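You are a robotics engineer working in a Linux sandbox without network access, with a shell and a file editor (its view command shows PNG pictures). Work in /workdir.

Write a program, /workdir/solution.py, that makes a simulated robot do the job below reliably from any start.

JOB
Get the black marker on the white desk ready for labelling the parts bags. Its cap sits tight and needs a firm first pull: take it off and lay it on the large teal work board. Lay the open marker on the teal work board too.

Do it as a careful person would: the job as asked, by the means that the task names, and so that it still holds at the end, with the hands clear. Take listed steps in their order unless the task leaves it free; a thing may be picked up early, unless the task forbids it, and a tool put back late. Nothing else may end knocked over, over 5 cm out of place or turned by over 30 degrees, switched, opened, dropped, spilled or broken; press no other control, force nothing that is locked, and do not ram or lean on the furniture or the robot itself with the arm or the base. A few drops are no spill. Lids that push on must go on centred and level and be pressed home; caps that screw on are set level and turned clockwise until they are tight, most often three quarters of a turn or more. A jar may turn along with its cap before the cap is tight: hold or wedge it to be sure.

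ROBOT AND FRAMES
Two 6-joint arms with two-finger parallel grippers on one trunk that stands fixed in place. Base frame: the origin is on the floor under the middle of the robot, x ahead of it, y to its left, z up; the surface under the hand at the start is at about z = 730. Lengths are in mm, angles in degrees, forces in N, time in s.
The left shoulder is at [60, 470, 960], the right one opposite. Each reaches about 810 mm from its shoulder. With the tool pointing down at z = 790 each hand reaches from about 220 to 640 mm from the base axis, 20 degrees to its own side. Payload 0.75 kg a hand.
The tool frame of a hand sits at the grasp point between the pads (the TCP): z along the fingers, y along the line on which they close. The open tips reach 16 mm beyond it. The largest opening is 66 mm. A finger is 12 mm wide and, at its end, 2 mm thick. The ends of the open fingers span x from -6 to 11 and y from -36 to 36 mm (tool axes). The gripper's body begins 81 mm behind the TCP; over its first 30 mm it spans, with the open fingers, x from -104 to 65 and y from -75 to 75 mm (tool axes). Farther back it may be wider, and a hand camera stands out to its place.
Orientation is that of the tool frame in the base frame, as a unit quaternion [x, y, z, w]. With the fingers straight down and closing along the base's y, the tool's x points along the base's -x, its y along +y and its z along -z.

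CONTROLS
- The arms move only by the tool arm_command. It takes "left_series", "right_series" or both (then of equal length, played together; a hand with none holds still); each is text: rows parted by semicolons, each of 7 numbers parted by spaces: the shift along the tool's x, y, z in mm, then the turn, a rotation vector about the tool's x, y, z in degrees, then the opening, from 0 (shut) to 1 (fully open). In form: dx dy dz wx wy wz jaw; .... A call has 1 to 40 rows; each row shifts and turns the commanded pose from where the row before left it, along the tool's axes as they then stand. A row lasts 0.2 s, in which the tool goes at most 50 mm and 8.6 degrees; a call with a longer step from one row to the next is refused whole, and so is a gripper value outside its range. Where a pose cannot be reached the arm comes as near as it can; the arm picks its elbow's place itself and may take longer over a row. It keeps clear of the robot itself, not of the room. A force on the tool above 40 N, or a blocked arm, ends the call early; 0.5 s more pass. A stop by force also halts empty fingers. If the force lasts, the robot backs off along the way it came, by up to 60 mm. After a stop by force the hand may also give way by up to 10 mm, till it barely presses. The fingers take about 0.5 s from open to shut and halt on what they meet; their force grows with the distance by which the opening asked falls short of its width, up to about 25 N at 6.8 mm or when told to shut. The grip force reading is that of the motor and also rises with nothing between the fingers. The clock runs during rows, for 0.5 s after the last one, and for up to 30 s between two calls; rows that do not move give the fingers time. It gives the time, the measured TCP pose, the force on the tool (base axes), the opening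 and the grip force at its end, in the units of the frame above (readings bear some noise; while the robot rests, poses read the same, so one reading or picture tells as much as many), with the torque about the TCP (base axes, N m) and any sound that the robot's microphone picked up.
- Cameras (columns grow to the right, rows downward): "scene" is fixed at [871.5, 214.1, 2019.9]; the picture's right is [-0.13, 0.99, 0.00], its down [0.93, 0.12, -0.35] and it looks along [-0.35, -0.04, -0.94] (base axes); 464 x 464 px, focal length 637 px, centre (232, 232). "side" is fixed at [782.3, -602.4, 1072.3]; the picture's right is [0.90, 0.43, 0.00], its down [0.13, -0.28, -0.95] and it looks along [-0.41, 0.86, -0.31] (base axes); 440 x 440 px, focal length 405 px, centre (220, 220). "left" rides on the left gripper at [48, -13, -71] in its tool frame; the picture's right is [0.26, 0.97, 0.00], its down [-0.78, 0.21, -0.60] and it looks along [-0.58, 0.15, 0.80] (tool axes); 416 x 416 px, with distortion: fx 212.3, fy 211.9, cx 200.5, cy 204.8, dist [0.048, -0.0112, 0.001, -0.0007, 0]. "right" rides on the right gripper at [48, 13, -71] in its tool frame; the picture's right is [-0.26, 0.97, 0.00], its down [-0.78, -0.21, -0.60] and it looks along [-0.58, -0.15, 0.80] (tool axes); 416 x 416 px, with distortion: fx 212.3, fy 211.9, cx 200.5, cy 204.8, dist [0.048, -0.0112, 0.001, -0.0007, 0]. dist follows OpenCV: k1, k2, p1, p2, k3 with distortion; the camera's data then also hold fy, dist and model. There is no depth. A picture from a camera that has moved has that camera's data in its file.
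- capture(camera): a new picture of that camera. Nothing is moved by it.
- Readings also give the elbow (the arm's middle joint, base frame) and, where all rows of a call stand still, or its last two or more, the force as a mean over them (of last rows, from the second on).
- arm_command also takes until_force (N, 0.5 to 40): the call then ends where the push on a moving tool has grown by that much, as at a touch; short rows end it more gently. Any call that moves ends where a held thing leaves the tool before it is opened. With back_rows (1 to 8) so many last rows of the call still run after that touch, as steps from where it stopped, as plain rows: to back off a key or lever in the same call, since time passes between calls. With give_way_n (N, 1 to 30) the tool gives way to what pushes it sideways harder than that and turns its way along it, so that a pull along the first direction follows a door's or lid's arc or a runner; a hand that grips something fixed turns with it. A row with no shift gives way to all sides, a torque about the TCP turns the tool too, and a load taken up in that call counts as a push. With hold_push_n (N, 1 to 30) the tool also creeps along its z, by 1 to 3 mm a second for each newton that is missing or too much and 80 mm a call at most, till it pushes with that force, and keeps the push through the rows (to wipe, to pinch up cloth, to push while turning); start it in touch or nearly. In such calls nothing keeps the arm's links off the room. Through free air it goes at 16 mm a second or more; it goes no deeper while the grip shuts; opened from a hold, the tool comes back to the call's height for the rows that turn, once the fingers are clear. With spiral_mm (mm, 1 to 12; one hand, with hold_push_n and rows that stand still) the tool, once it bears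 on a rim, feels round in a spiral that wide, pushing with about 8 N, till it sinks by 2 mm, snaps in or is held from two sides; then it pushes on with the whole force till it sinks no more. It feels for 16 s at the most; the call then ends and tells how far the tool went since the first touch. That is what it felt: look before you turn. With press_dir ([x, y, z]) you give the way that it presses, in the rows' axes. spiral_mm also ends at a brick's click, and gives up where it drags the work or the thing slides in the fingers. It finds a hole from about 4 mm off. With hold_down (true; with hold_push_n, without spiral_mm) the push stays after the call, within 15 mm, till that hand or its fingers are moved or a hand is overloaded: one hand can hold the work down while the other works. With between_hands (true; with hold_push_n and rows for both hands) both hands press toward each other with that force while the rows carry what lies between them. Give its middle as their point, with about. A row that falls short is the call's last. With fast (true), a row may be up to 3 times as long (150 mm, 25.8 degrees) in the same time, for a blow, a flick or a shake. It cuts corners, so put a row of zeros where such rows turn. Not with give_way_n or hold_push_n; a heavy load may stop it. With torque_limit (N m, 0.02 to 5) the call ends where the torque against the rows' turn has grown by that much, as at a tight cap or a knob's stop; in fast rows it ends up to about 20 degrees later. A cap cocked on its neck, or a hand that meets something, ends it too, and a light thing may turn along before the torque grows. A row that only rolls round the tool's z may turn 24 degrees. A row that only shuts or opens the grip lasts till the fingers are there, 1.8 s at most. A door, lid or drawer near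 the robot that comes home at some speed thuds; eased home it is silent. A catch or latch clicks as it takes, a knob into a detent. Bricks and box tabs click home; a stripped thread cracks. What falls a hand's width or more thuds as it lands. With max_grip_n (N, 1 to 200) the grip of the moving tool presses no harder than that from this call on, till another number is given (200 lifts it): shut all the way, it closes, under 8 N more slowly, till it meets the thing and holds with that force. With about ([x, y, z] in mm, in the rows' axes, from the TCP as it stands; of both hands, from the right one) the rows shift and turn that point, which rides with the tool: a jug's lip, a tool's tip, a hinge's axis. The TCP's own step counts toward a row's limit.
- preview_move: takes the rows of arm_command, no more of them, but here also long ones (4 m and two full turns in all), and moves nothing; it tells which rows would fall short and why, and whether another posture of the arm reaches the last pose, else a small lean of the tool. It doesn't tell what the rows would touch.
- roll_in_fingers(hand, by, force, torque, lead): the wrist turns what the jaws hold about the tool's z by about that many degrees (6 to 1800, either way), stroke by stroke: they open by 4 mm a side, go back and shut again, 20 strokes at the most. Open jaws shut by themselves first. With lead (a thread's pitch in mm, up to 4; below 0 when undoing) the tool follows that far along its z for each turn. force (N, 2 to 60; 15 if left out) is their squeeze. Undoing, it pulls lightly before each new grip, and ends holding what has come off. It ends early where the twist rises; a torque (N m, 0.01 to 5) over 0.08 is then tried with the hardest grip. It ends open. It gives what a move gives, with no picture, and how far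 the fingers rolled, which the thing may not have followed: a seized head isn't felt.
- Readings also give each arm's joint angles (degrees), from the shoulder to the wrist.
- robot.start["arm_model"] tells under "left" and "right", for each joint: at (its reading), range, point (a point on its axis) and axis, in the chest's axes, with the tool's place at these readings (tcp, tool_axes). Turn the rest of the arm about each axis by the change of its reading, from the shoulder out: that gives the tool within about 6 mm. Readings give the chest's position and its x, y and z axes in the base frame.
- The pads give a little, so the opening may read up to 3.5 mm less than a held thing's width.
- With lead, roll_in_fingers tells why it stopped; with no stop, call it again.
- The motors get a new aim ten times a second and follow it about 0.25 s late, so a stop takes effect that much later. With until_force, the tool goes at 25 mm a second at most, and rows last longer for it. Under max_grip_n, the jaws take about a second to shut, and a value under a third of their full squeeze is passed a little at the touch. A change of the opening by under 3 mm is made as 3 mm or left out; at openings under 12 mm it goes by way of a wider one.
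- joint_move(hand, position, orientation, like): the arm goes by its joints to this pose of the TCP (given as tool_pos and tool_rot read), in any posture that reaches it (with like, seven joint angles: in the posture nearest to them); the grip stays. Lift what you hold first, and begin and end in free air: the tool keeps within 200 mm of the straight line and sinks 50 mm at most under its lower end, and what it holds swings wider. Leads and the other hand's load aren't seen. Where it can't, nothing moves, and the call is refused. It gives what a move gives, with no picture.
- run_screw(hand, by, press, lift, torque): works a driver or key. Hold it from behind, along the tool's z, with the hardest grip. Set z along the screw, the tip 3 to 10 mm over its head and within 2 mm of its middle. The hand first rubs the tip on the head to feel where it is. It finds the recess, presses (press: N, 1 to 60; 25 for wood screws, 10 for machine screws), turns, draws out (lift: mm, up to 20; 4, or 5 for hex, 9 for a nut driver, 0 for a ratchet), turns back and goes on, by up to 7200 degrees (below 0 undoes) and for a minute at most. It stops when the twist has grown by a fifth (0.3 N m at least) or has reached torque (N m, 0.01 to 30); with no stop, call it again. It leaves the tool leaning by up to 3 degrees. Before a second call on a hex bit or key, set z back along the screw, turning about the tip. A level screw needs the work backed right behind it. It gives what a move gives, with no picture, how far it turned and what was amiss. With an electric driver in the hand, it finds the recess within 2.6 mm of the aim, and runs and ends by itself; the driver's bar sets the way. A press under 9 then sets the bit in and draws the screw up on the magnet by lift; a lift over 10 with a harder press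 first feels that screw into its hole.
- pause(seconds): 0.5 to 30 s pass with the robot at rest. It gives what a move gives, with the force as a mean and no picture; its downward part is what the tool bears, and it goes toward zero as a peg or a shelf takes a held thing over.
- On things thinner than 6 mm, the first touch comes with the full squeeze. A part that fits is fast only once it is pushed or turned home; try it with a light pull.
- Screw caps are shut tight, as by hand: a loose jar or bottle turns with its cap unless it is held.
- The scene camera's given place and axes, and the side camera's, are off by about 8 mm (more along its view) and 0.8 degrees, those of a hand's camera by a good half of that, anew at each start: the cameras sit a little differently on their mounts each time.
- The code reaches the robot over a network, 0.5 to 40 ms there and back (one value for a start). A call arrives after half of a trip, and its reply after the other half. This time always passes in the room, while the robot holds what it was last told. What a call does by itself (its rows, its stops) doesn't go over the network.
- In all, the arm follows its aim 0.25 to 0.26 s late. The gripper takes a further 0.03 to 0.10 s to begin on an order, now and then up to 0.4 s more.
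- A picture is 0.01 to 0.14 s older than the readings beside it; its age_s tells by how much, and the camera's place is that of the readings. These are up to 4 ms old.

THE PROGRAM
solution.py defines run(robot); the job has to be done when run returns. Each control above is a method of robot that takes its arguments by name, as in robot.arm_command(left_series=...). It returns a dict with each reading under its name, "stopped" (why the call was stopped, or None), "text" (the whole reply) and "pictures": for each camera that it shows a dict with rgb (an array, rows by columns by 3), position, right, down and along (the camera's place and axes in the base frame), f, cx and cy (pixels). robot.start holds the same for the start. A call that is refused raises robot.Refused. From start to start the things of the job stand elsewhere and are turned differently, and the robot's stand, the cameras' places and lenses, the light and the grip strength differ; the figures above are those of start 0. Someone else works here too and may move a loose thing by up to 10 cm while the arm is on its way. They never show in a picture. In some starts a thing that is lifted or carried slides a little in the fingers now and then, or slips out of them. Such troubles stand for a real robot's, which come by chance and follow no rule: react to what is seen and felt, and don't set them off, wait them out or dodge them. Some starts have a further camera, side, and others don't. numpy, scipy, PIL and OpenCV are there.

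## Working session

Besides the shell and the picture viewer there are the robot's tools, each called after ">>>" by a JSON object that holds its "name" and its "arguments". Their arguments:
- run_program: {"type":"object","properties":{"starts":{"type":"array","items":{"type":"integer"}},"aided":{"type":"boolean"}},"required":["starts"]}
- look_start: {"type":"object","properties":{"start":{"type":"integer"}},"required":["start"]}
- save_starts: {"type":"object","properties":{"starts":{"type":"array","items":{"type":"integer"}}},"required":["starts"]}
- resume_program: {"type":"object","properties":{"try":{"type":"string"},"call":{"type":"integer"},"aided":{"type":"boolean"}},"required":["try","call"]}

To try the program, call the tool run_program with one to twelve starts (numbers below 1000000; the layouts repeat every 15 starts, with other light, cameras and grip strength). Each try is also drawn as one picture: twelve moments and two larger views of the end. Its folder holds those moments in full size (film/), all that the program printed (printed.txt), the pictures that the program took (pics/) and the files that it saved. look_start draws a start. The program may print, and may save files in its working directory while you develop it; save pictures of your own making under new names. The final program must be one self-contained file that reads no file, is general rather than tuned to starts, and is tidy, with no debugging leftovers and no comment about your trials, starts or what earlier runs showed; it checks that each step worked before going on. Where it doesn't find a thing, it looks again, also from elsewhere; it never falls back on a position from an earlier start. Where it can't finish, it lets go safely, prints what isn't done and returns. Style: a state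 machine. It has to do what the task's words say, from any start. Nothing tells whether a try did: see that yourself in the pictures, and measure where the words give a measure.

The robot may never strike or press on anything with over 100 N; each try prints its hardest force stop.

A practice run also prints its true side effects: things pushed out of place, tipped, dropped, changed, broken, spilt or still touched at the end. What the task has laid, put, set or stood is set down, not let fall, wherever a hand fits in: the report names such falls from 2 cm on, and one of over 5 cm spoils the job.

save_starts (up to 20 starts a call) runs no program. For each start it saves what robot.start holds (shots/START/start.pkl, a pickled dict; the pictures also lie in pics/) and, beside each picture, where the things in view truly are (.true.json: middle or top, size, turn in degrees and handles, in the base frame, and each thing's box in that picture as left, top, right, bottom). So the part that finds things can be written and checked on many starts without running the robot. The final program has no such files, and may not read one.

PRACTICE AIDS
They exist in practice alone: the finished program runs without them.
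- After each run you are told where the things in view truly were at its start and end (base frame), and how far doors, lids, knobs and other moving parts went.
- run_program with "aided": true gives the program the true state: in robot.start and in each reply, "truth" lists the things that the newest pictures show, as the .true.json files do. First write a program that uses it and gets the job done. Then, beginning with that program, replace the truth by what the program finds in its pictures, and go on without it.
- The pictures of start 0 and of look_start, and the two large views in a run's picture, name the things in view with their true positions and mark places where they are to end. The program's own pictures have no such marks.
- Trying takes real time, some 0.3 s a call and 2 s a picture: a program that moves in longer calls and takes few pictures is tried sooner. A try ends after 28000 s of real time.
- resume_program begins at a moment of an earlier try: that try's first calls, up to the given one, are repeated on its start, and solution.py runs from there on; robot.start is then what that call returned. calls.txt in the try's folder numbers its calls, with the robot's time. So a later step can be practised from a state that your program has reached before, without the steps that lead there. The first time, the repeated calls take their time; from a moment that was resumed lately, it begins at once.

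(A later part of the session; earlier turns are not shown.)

View /tmp/m0.png

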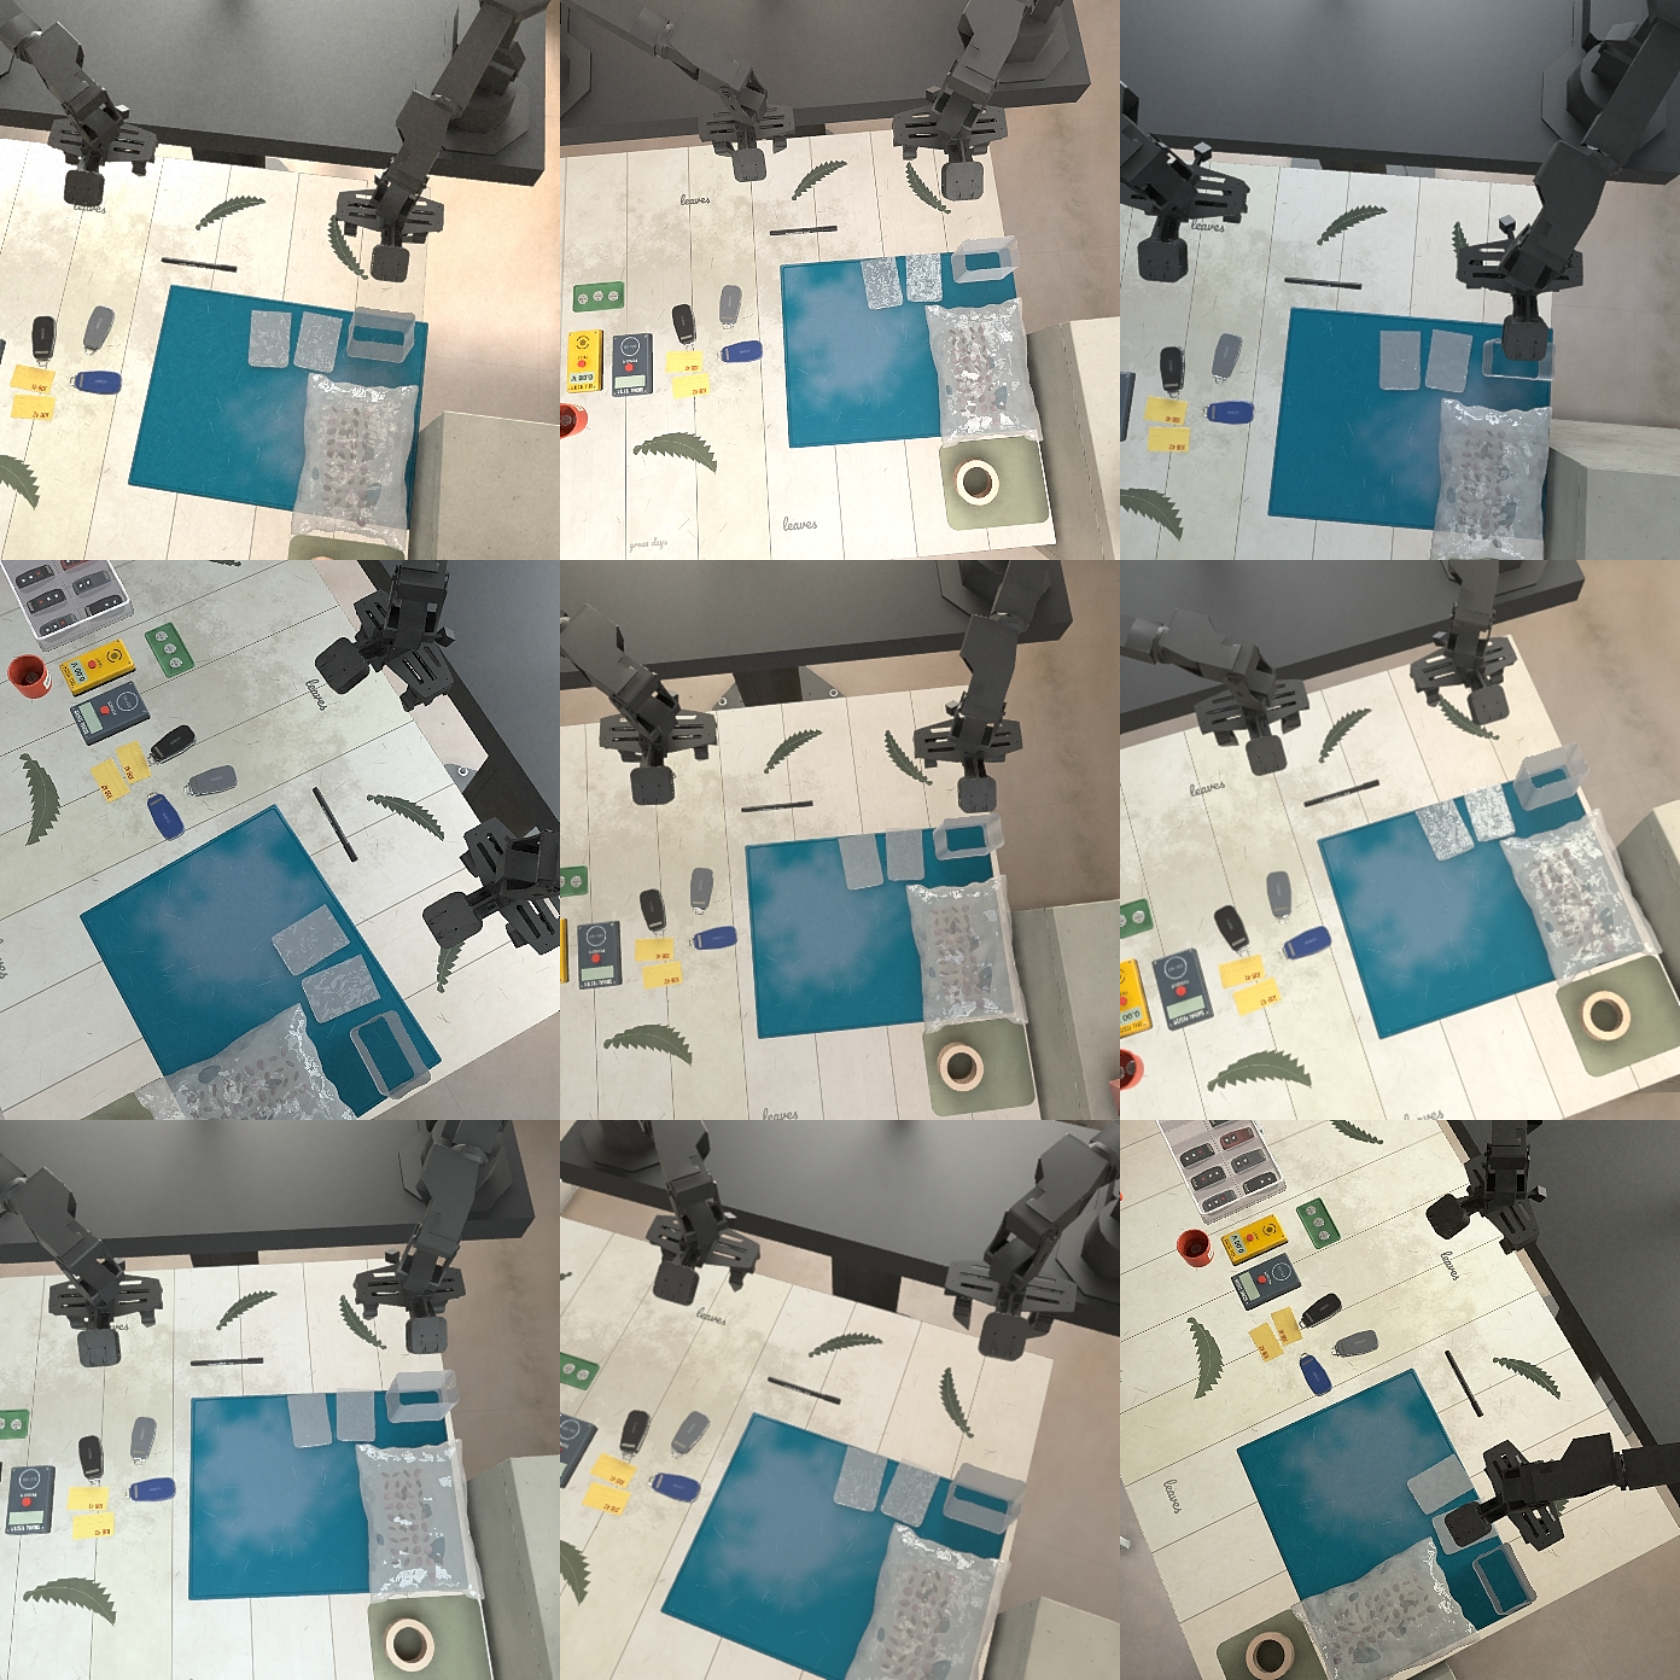

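View /tmp/m1.png

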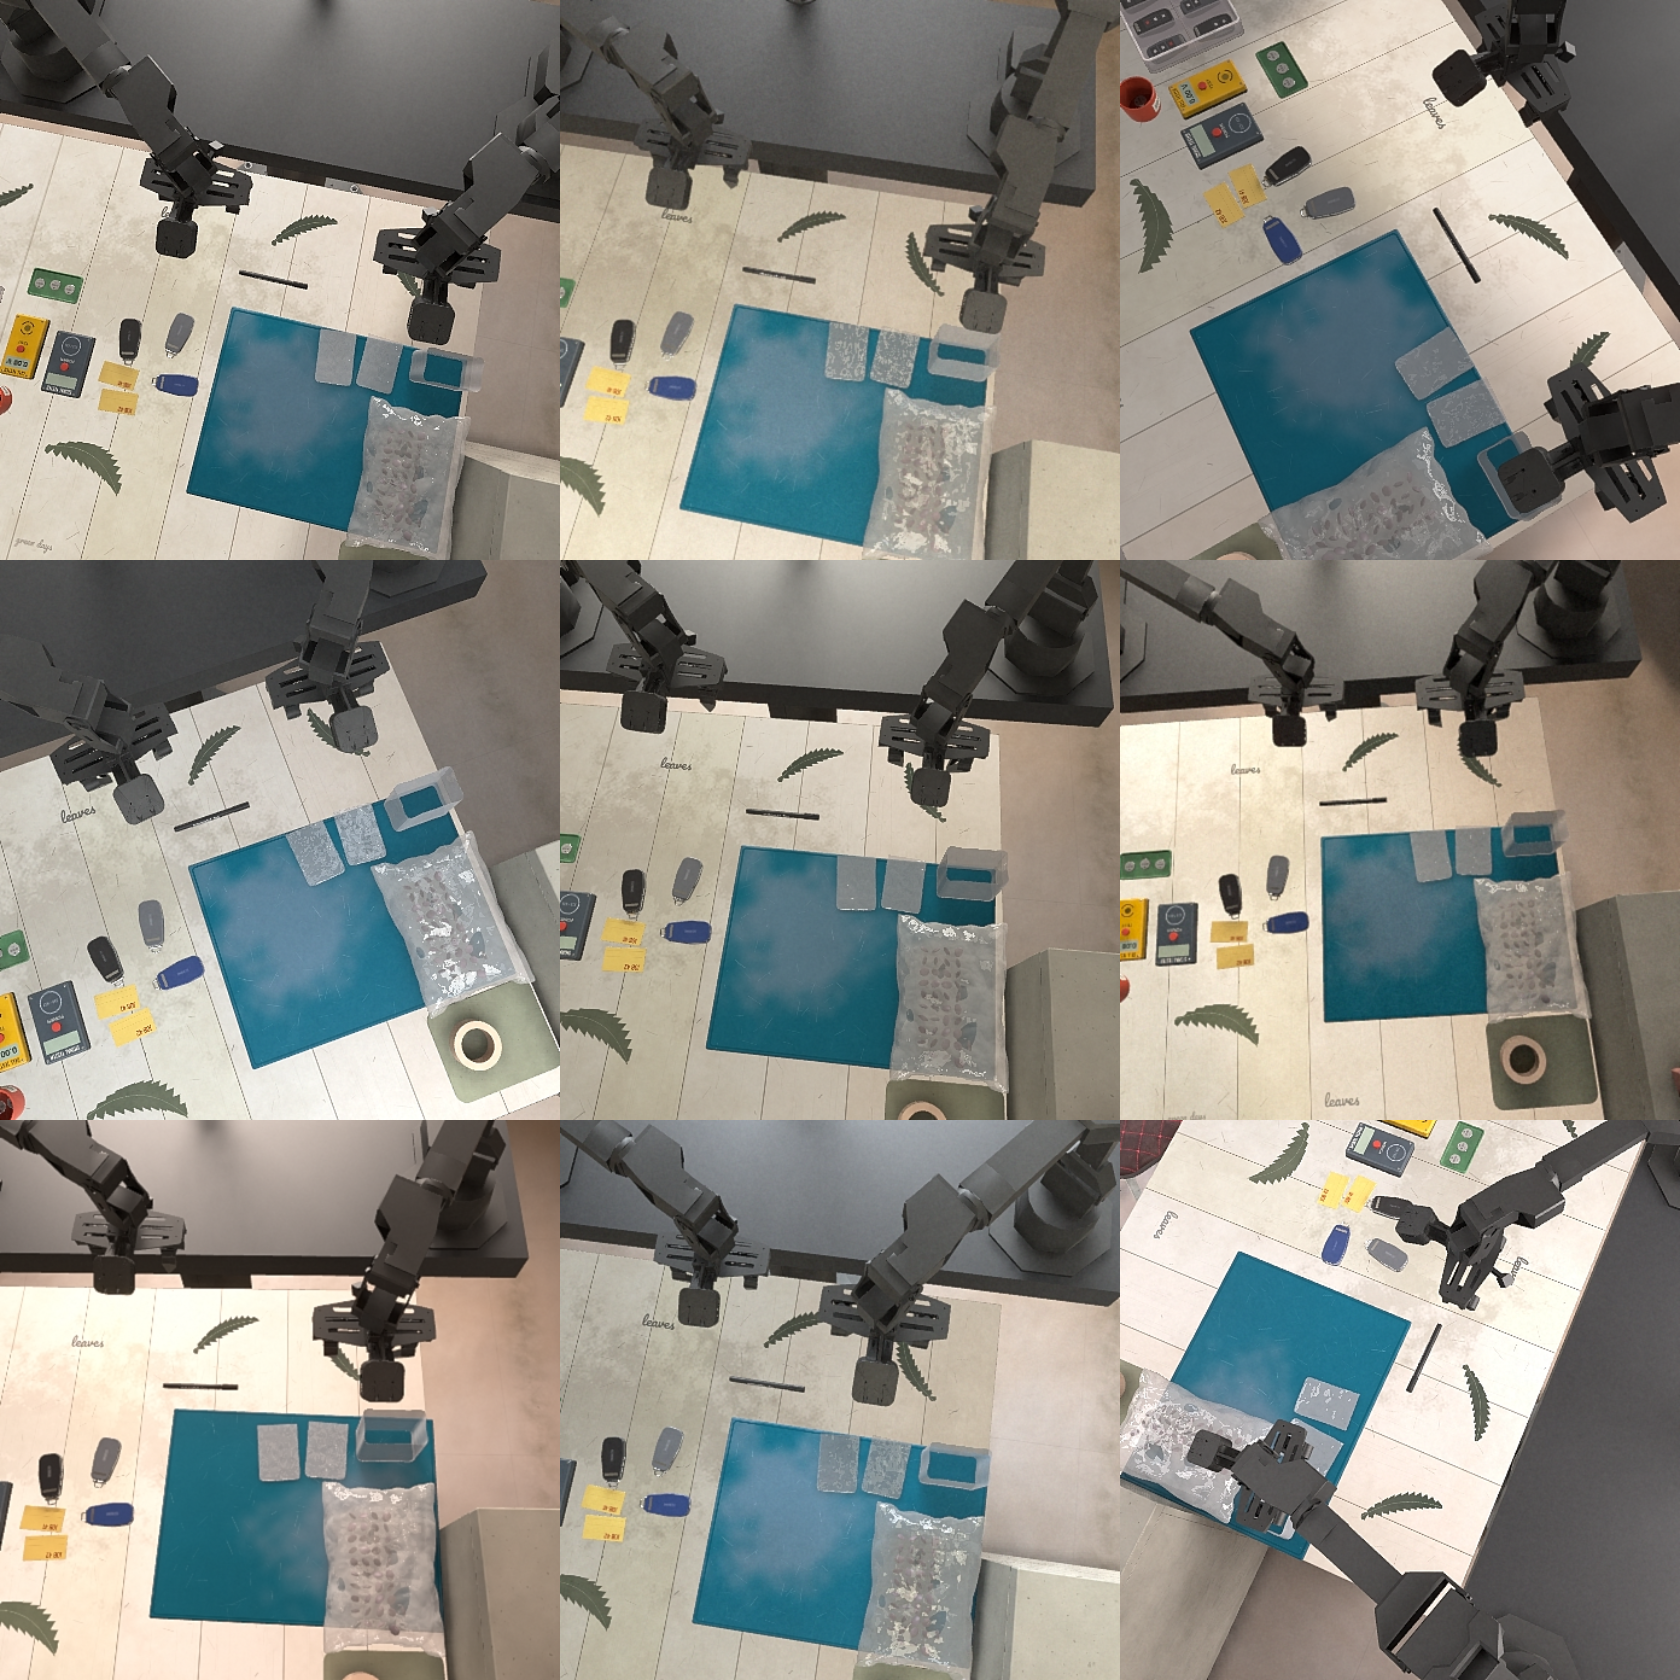

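```bash
cd /workdir; python3 - <<'E'
import cv2,numpy as np,json
rows=[]
for s in [0,2,4,6,7,12]:
    r=[]
    for c in ['right','scene','side']:
        im=cv2.imread(f'shots/{s}/pics/000_{c}.png')
        th=json.load(open(f'shots/{s}/pics/000_{c}.true.json'))['things']
        b=[t['box'] for t in th if t['name']=='black marker' and 'box' in t]
        if not b: r.append(np.zeros((240,540,3),np.uint8)); continue
        b=b[0]; cx=(b[0]+b[2])/2+5; cy=(b[1]+b[3])/2
        w=135 if c=='right' else 90
        p=cv2.getRectSubPix(im,(w,w*4//9),(cx,cy))
        r.append(cv2.resize(p,(540,240),interpolation=cv2.INTER_CUBIC))
    rows.append(np.hstack(r))
cv2.imwrite('/tmp/a.png',np.vstack(rows))
ims=[cv2.resize(cv2.imread(f'shots/{s}/pics/000_{c}.png'),(520,520)) for s,c in [(4,'right'),(4,'left'),(4,'side'),(6,'right'),(3,'side'),(8,'side')]]
cv2.imwrite('/tmp/b.png',np.vstack([np.hstack(ims[:3]),np.hstack(ims[3:])]))
E
```

```text
(no output)
```

View /tmp/a.png

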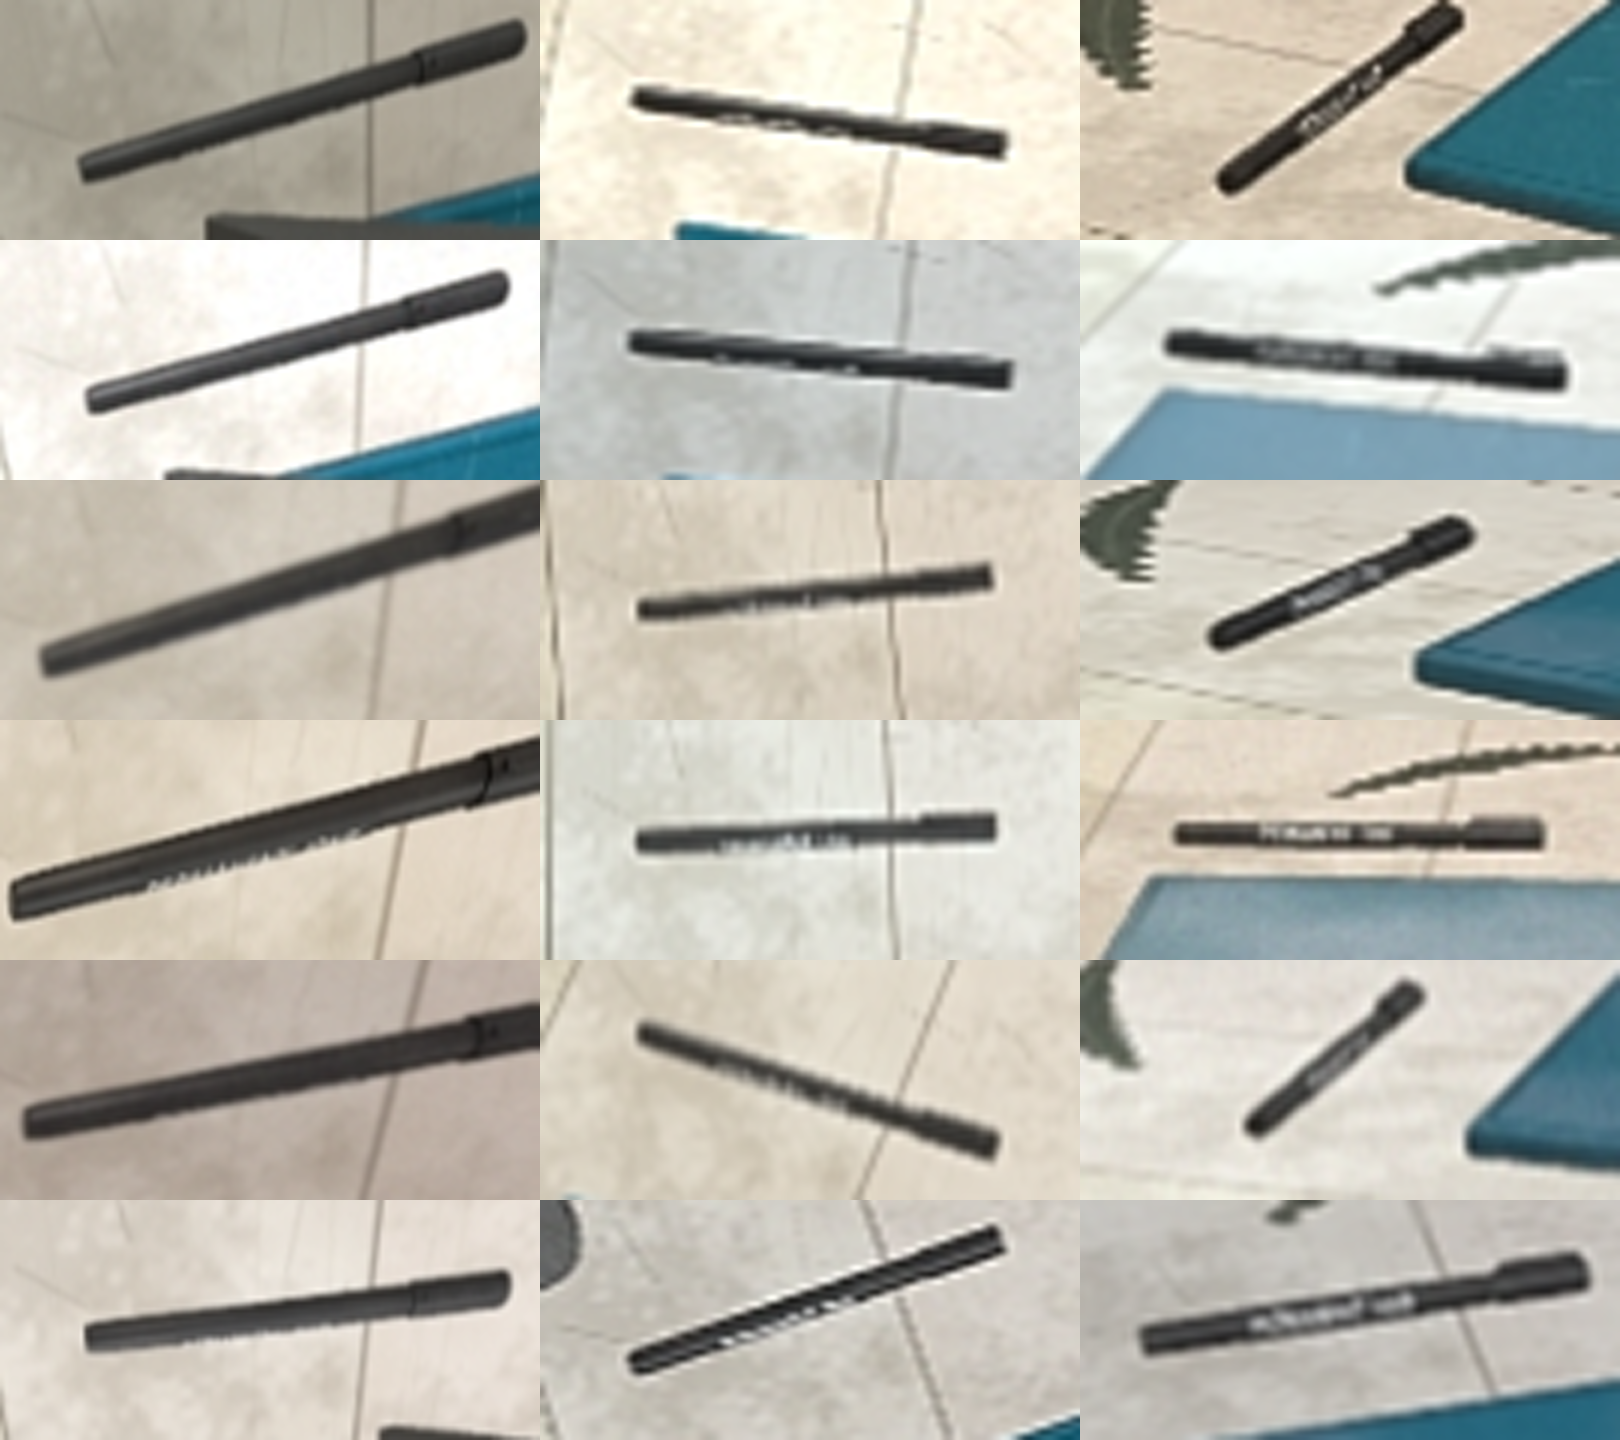

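View /tmp/b.png

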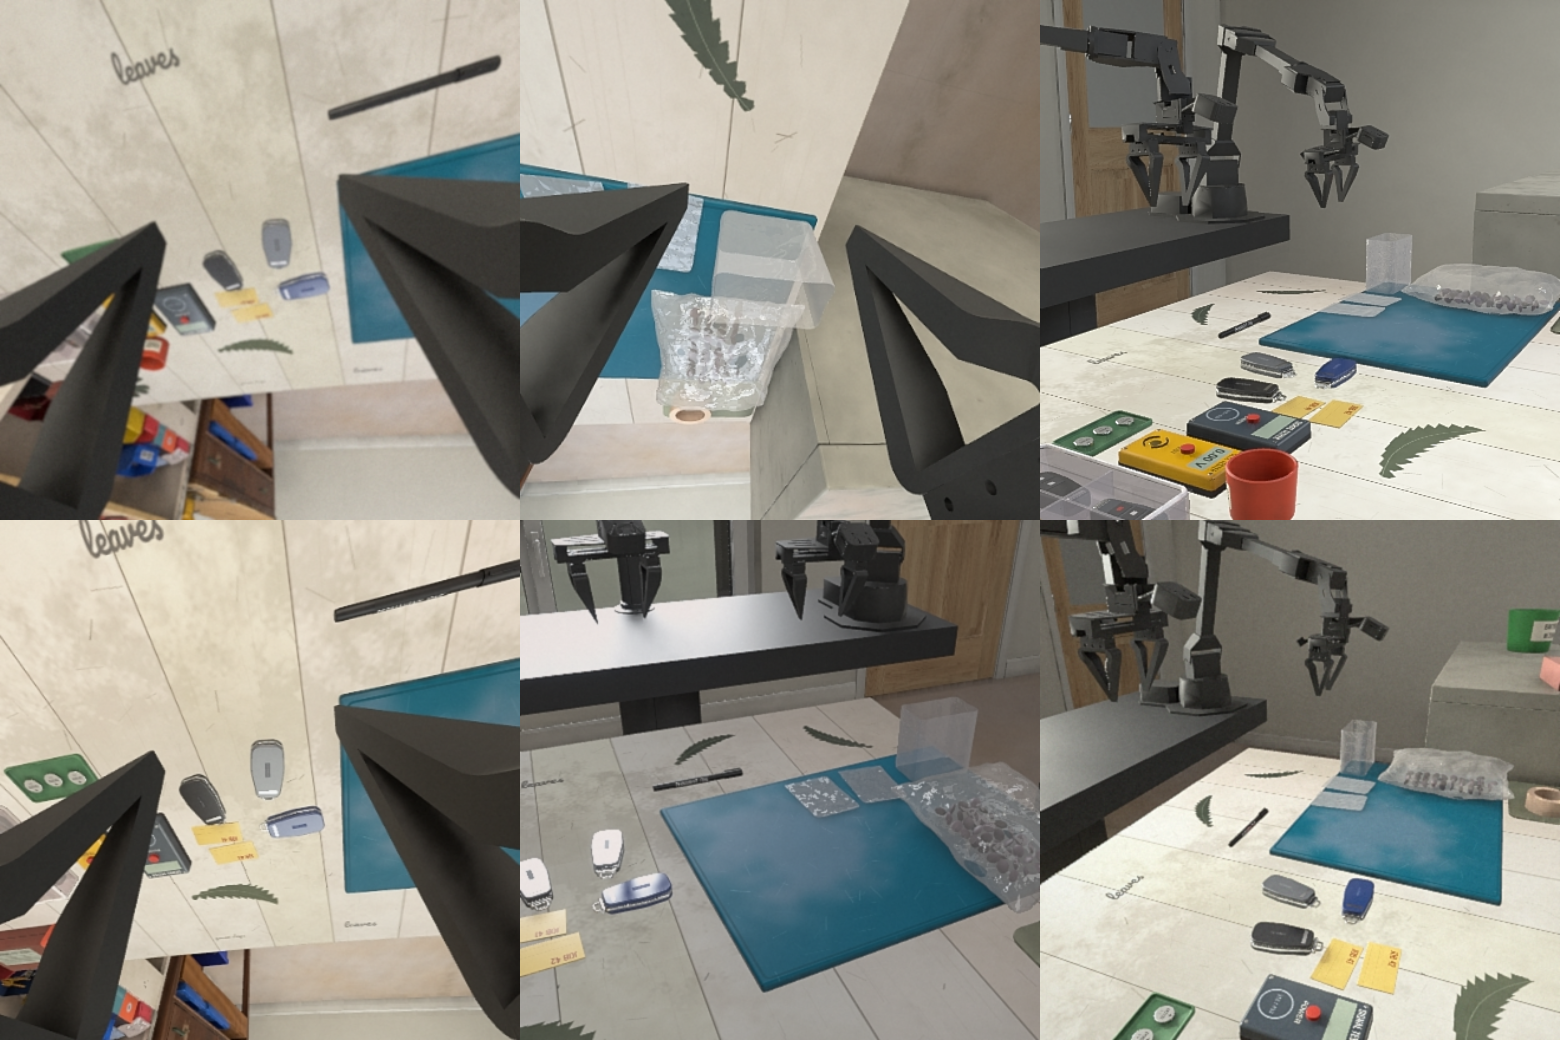

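```bash
mkdir -p /workdir/dev; cd /workdir/dev; cat > kin.py <<'E'
import numpy as np, pickle
from scipy.spatial.transform import Rotation as Rot
from scipy.optimize import least_squares
UP=np.array([0,0,1.])
class Model:
    def __init__(s,m,chest):
        s.at=np.array(m['at']);s.rng=np.array(m['range']);s.pt=np.array(m['point'])+chest;s.ax=np.array(m['axis'])
        s.tcp=np.array(m['tcp'])+chest;s.R=np.array(m['tool_axes']).T
        s.free=[i for i in range(7) if s.rng[i,1]>s.rng[i,0]]
    def fk(s,q):
        R=np.eye(3);t=np.zeros(3)
        for i in s.free:
            r=Rot.from_rotvec(s.ax[i]/np.linalg.norm(s.ax[i])*np.radians(q[i]-s.at[i])).as_matrix()
            t=t+R@(s.pt[i]-r@s.pt[i]);R=R@r
        return R@s.tcp+t,R@s.R
    def ik(s,p,R,q0):
        def full(x):
            q=np.zeros(7);q[s.free]=x;return q
        def f(x):
            a,b=s.fk(full(x));return np.r_[a-p,200*Rot.from_matrix(b@R.T).as_rotvec()]
        r=least_squares(f,np.array(q0)[s.free],bounds=s.rng[s.free].T)
        return full(r.x),np.linalg.norm(r.fun)
def frame(head,tilt,sign=1):
    t=np.array([np.cos(np.radians(head)),np.sin(np.radians(head)),0]);a=np.radians(tilt)
    z=t*np.sin(a)-UP*np.cos(a);x=sign*(t*np.cos(a)+UP*np.sin(a))
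    return np.c_[x,np.cross(z,x),z]
if __name__=='__main__':
    np.set_printoptions(precision=0,suppress=True)
    d=pickle.load(open('../shots/0/start.pkl','rb'))
    M={h:Model(d['arm_model'][h],np.array(d['chest position'])) for h in('left','right')}
    for h,p,head in [('right',(391,-15,747),90),('right',(441,35,747),90),('right',(560,0,759),90),('right',(560,0,759),60),('right',(560,0,759),45),('right',(510,50,759),60),('left',(391,72,747),-90),('left',(441,22,747),-90),('left',(620,130,759),-45),('left',(600,60,759),-45),('left',(560,80,759),-60)]:
        for tilt in (30,35):
          for sg in (1,-1):
            best=None
            for j7 in(-150,0,150):
                q0=M[h].at.copy();q0[6]=j7
                q,e=M[h].ik(np.array(p,float),frame(head,tilt,sg),q0)
                if best is None or e<best[1]-.01:best=(q,e)
            print(h,p,head,tilt,sg,best[0],round(best[1],1))
E
python3 kin.py
```

```text
right (391, -15, 747) 90 30 1 [  47.   47.    0.   84. -140.  -32.  -75.] 0.0
right (391, -15, 747) 90 30 -1 [ 47.  47.   0.  84.  40.  32. -74.] 0.0
right (391, -15, 747) 90 35 1 [  46.   47.    0.   87. -127.  -30.  -88.] 0.0
right (391, -15, 747) 90 35 -1 [ 46.  47.   0.  87.  53.  30. -88.] 0.0
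right (441, 35, 747) 90 30 1 [ 47.  60.   0.  57.  30.  44. 118.] 0.0
right (441, 35, 747) 90 30 -1 [ 47.  60.   0.  57.  30.  44. -62.] 0.0
right (441, 35, 747) 90 35 1 [  46.   59.    0.   62. -141.  -39.  -71.] 0.0
right (441, 35, 747) 90 35 -1 [ 46.  59.   0.  62.  39.  40. -71.] 0.0
right (560, 0, 759) 90 30 1 [  37.   70.    0.   34. -152.  -56.  -64.] 21.4
right (560, 0, 759) 90 30 -1 [ 37.  70.   0.  34.  28.  56. -64.] 21.6
right (560, 0, 759) 90 35 1 [  36.   70.    0.   36. -146.  -54.  -69.] 17.0
right (560, 0, 759) 90 35 -1 [ 36.  70.   0.  36.  34.  54. -69.] 17.2
right (560, 0, 759) 60 30 1 [ 40.  69.   0.  36.  13.  47. 154.] 0.0
right (560, 0, 759) 60 30 -1 [ 40.  69.   0.  36.  13.  47. -26.] 0.0
right (560, 0, 759) 60 35 1 [ 40.  65.   0.  46.  19.  37. 148.] 0.0
right (560, 0, 759) 60 35 -1 [ 40.  65.   0.  46.  19.  37. -32.] 0.0
right (560, 0, 759) 45 30 1 [ 43.  67.   0.  40.   3.  43. 175.] 3.7
right (560, 0, 759) 45 30 -1 [43. 67.  0. 40.  2. 43. -3.] 0.0
right (560, 0, 759) 45 35 1 [ 43.  64.   0.  49.   3.  32. 175.] 1.8
right (560, 0, 759) 45 35 -1 [43. 64.  0. 49.  2. 32. -4.] 0.0
right (510, 50, 759) 60 30 1 [ 47.  69.   0.  37.   9.  45. 163.] 0.0
right (510, 50, 759) 60 30 -1 [ 47.  69.   0.  37.   9.  45. -17.] 0.0
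right (510, 50, 759) 60 35 1 [ 47.  65.   0.  47.  13.  35. 158.] 0.0
right (510, 50, 759) 60 35 -1 [ 47.  65.   0.  47.  13.  35. -22.] 0.0
left (391, 72, 747) -90 30 1 [  42.   42.    0.   96. -131.  -30.  -88.] 0.0
left (391, 72, 747) -90 30 -1 [ 42.  42.   0.  96.  48.  30. -88.] 0.0
left (391, 72, 747) -90 35 1 [  41.   42.    0.   99. -118.  -30. -102.] 0.0
left (391, 72, 747) -90 35 -1 [  41.   42.    0.   99.   62.   30. -102.] 0.0
left (441, 22, 747) -90 30 1 [  42.   52.    0.   74. -144.  -38.  -74.] 0.0
left (441, 22, 747) -90 30 -1 [ 42.  52.   0.  74.  36.  38. -73.] 0.0
left (441, 22, 747) -90 35 1 [  41.   52.    0.   77. -133.  -36.  -84.] 0.0
left (441, 22, 747) -90 35 -1 [ 41.  52.   0.  77.  47.  36. -84.] 0.0
left (620, 130, 759) -45 30 1 [ 29.  59.   0.  57.  14.  36. 155.] 0.0
left (620, 130, 759) -45 30 -1 [ 29.  59.   0.  56.  14.  36. -25.] 0.0
left (620, 130, 759) -45 35 1 [ 28.  57.   0.  63.  21.  28. 148.] 0.0
left (620, 130, 759) -45 35 -1 [ 28.  57.   0.  63.  21.  28. -32.] 0.0
left (600, 60, 759) -45 30 1 [ 36.  65.   0.  45.   7.  41. 167.] 0.0
left (600, 60, 759) -45 30 -1 [ 36.  65.   0.  45.   7.  41. -13.] 0.0
left (600, 60, 759) -45 35 1 [ 36.  62.   0.  53.  11.  31. 163.] 0.0
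left (600, 60, 759) -45 35 -1 [ 36.  62.   0.  53.  10.  31. -17.] 0.0
left (560, 80, 759) -60 30 1 [ 34.  56.   0.  64.  22.  35. 138.] 0.0
left (560, 80, 759) -60 30 -1 [ 34.  56.   0.  64.  22.  35. -41.] 0.0
left (560, 80, 759) -60 35 1 [ 33.  54.   0.  69.  33.  29. 128.] 0.0
left (560, 80, 759) -60 35 -1 [ 33.  54.   0.  69.  32.  29. -51.] 0.0
```

```bash
cd /workdir; cat > dev/base.py <<'E'
import numpy as np, pickle, cv2
from scipy.spatial.transform import Rotation as Rot
np.set_printoptions(precision=1,suppress=True,linewidth=200)
UP=np.array([0,0,1.])
def frame(head,tilt,sign=1):
    t=np.array([np.cos(np.radians(head)),np.sin(np.radians(head)),0]);a=np.radians(tilt)
    z=t*np.sin(a)-UP*np.cos(a);x=sign*(t*np.cos(a)+UP*np.sin(a))
    return np.c_[x,np.cross(z,x),z]
class B:
    def __init__(s,robot):
        s.r=robot;s.last=robot.start;s.log=[('start',robot.start)]
        s.cmd={h:s.pose(h) for h in('left','right')};s.jaw={'left':1,'right':1}
    def pose(s,h):
        return np.array(s.last[h+'_tool_pos']),Rot.from_quat(s.last[h+'_tool_rot']).as_matrix()
    def note(s,tag,r,hs):
        s.last={**s.last,**r};s.log.append((tag,r))
        for h in hs:
            p,R=s.pose(h);c,C=s.cmd[h]
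            print(f"{tag:10s} {h[0]} t={s.last['t']:.1f} p={p} err={p-c} rot={np.degrees(Rot.from_matrix(R@C.T).as_rotvec())} F={np.array(s.last[h+'_contact_force'])} w={s.last[h+'_width']} g={s.last[h+'_grip_force']} q={np.array(s.last[h+'_joint angles'])} stop={r.get('stopped')} pics={list(r.get('pictures',{}))}")
    def rows(s,h,p,R,jaw,n):
        c,C=s.cmd[h];w=Rot.from_matrix(C.T@R).as_rotvec()/n;out=[]
        for i in range(n):
            d=C.T@(p-c)/n;out.append(' '.join(f'{v:.3f}' for v in [*d,*np.degrees(w),jaw]));C=C@Rot.from_rotvec(w).as_matrix()
        return out
    def move(s,tag,step=30,hold=0,opts={},**goals):
        n=1;G={}
        for h,g in goals.items():
            p=np.array(g[0],float) if g[0] is not None else s.cmd[h][0];R=g[1] if len(g)>1 and g[1] is not None else s.cmd[h][1]
            if len(g)>2:s.jaw[h]=g[2]
            G[h]=(p,R)
            n=max(n,int(np.ceil(np.linalg.norm(p-s.cmd[h][0])/step)),int(np.ceil(np.degrees(Rot.from_matrix(s.cmd[h][1].T@R).magnitude())/8)))
        a={h+'_series':';'.join(s.rows(h,*G[h],s.jaw[h],n)+[f'0 0 0 0 0 0 {s.jaw[h]}']*hold) for h in G}
        r=s.r.arm_command(**a,**opts);s.cmd.update(G);s.note(tag,r,G);return r
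    def cap(s,tag,c):
        r=s.r.capture(camera=c);s.log.append((tag,{**s.last,**r}));return r
    def save(s):
        pickle.dump(s.log,open('log.pkl','wb'))
def truth(r,name):
    T=r['truth']
    if isinstance(T,dict): T=T.get('things',T)
    return [t for t in T if t['name']==name][0]
E
cat > dev/e1.py <<'E'
def run(robot):
    b=B(robot)
    print(str(robot.start['truth'])[:600])
    m=np.array(truth(robot.start,'black marker')['centre']);c=np.array(truth(robot.start,'marker cap')['centre'])
    g=m+[0,-25,0]
    r=b.move('up',right=(b.cmd['right'][0],frame(90,0)),left=(b.cmd['left'][0],frame(-90,0)));print(r['text'])
    r=b.move('above',right=(g+[0,0,160],frame(90,30)),left=(c+[0,120,160],frame(-90,30)))
    r=b.cap('a','right');print(r['text'],list(r));b.cap('a','left');b.cap('a','side')
    b.move('rest',right=(None,),hold=2)
    b.move('low',right=(g+[0,0,90],));b.cap('b','right')
    b.move('low',right=(g+[0,0,50],));b.cap('c','right')
    for z in range(45,-10,-5):
        r=b.move(f'z{z}',right=(g+[0,0,z],),hold=2)
        if r['stopped']:print(r['text']);break
        if z in(30,15,0):b.cap('d','right')
    b.cap('e','right');b.cap('e','side')
    for z in range(0,40,5):
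        r=b.move(f'z{z}',right=(g+[0,0,z],),hold=2)
    r=b.move('touch',right=(g+[0,0,-10],),step=4,opts=dict(until_force=4));print(r['text'])
    r=b.move('still',right=(None,),hold=2)
    r=b.move('shut',right=(None,None,0),hold=3);print(r['text'])
    b.cap('f','right')
    r=b.move('lift',right=(b.cmd['right'][0]+[0,0,30],),step=8)
    b.cap('g','right');b.cap('g','side');b.cap('g','left')
    b.save()
E
cat dev/base.py dev/e1.py > solution.py
```

```text
(no output)
```

>>> {"name": "run_program", "arguments": {"starts": [6], "aided": true}}

```text
start 6: the program ran to its end; ended at 35 s after 42 calls; force stops 0; side effects: none; picture: runs/002_start6/film.png
truly, at the start (base frame, mm): black marker middle [391.0, 14.0, 735.0], turned 0.0 degrees; work board middle [638.0, 178.0, 736.0], turned 89.0 degrees; open plastic bag middle [500.0, 355.0, 789.0]; small plastic bag middle [508.0, 248.0, 744.0]; remote back cover middle [530.0, -135.0, 742.0], turned 170.0 degrees; car remote middle [537.0, -136.0, 735.0], turned 170.0 degrees; small plastic bag middle [513.0, 165.0, 744.0]; remote back cover middle [560.0, -225.0, 742.0], turned -170.0 degrees; car remote middle [567.0, -224.0, 735.0], turned -170.0 degrees; marker cap middle [391.0, 72.0, 736.0], turned 0.0 degrees; remote back cover middle [625.0, -115.0, 742.0], turned 94.0 degrees; new remote shell middle [625.0, -122.0, 735.0], turned 94.0 degrees; coin cell middle [492.0, -365.0, 736.0], turned -90.0 degrees; plastic job tag middle [632.0, -230.0, 731.0], turned -94.0 degrees; bag of spare parts middle [700.0, 328.0, 772.0]; coin cell middle [489.0, -395.0, 736.0], turned -90.0 degrees
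truly, at the end (base frame, mm): black marker middle [385.0, 13.0, 735.0], turned 0.0 degrees; work board middle [638.0, 178.0, 736.0], turned 89.0 degrees; marker cap middle [384.0, 71.0, 736.0], turned 0.0 degrees; remote back cover middle [530.0, -135.0, 742.0], turned 170.0 degrees; car remote middle [537.0, -136.0, 735.0], turned 170.0 degrees; small plastic bag middle [513.0, 165.0, 744.0]; small plastic bag middle [508.0, 248.0, 744.0]; open plastic bag middle [500.0, 355.0, 789.0]; remote back cover middle [625.0, -115.0, 742.0], turned 94.0 degrees; new remote shell middle [625.0, -122.0, 735.0], turned 94.0 degrees; remote back cover middle [560.0, -225.0, 742.0], turned -170.0 degrees; car remote middle [567.0, -224.0, 735.0], turned -170.0 degrees; plastic job tag middle [632.0, -230.0, 731.0], turned -94.0 degrees; plastic job tag middle [679.0, -218.0, 731.0], turned -87.0 degrees; bag of spare parts middle [700.0, 328.0, 772.0]; coin cell middle [492.0, -365.0, 736.0], turned -90.0 degrees
3  37.   33.8 109.1] stop=stopped in row 3 (right hand): the force on the tool changed by as much as was asked; the commanded pose now lies on the row's line, as far along as the tool got pics=[]
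t: 30.3
left_tool_pos: [392.3, 191.0, 899.4]
left_tool_rot: [-0.682, 0.684, -0.184, -0.183]
left_contact_force: [1.3, 1.2, 0.2]
left_ft_torque: [-0.08, 0.1, 0.02]
left_width: 66.0
left_grip_force: 0.0
left_joint angles: [28.3, 13.3, 0.0, 110.3, 36.9, 47.2, 94.8]
left_elbow: [172.1, 410.0, 1237.9]
right_tool_pos: [389.3, -13.4, 754.3]
right_tool_rot: [0.684, 0.685, 0.173, -0.18]
right_contact_force: [-3.0, -3.4, 0.3]
right_ft_torque: [0.18, -0.23, -0.15]
right_width: 66.0
right_grip_force: 0.0
right_joint angles: [47.4, 46.7, 0.0, 83.3, 37.0, 33.8, 109.1]
right_elbow: [235.9, -279.0, 1122.0]
right joints allow a turn about the tool's z of: [60.0, -280.0]
chest position: [-0.0, 0.1, 960.0]
chest axes: [[1.0, 0.0, 0.0], [0.0, 1.0, 0.0], [0.0, 0.0, 1.0]]
stopped in row 3 (right hand): the force on the tool changed by as much as was asked; the commanded pose now lies on the row's line, as far along as the tool got
still      r t=31.4 p=[389.2 -13.3 754.4] err=[-1.8 -2.3 29.4] rot=[-1.1  0.5  0.2] F=[-2.1 -3.1 -0.4] w=66.0 g=0.0 q=[ 47.4  46.7   0.   83.3  37.   33.8 109.1] stop=None pics=[]
shut       r t=33.1 p=[389.1 -13.  756.2] err=[-1.9 -2.  31.2] rot=[-0.8  0.7  0.3] F=[-4.9 -5.5  1.4] w=0.0 g=22.5 q=[ 47.3  46.6   0.   83.2  37.4  34.2 108.7] stop=None pics=[]
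t: 33.1
left_tool_pos: [392.2, 190.9, 899.4]
left_tool_rot: [-0.682, 0.684, -0.184, -0.183]
left_contact_force: [1.4, 0.3, 0.0]
left_mean force: [0.72, 0.2, -0.13]
left_ft_torque: [-0.06, 0.11, 0.02]
left_width: 66.0
left_grip_force: 0.1
left_joint angles: [28.3, 13.3, 0.0, 110.3, 36.9, 47.2, 94.8]
left_elbow: [172.1, 410.0, 1237.9]
right_tool_pos: [389.1, -13.0, 756.2]
right_tool_rot: [0.684, 0.685, 0.174, -0.183]
right_contact_force: [-4.9, -5.5, 1.4]
right_mean force: [-4.03, -4.17, 0.67]
right_ft_torque: [0.16, -0.25, -0.19]
right_width: 0.0
right_grip_force: 22.5
right_joint angles: [47.3, 46.6, 0.0, 83.2, 37.4, 34.2, 108.7]
right_elbow: [236.0, -280.0, 1123.1]
right joints allow a turn about the tool's z of: [60.0, -280.0]
chest position: [-0.0, 0.1, 960.0]
chest axes: [[1.0, 0.0, 0.0], [0.0, 1.0, 0.0], [0.0, 0.0, 1.0]]
lift       r t=34.5 p=[388.2 -15.5 769.4] err=[-2.8 -4.5 14.4] rot=[-1.8  1.3  0.1] F=[ 10.6  11.1 -11. ] w=0.0 g=22.2 q=[ 47.3  44.9   0.   83.2  34.6  36.3 112. ] stop=None pics=[]
```

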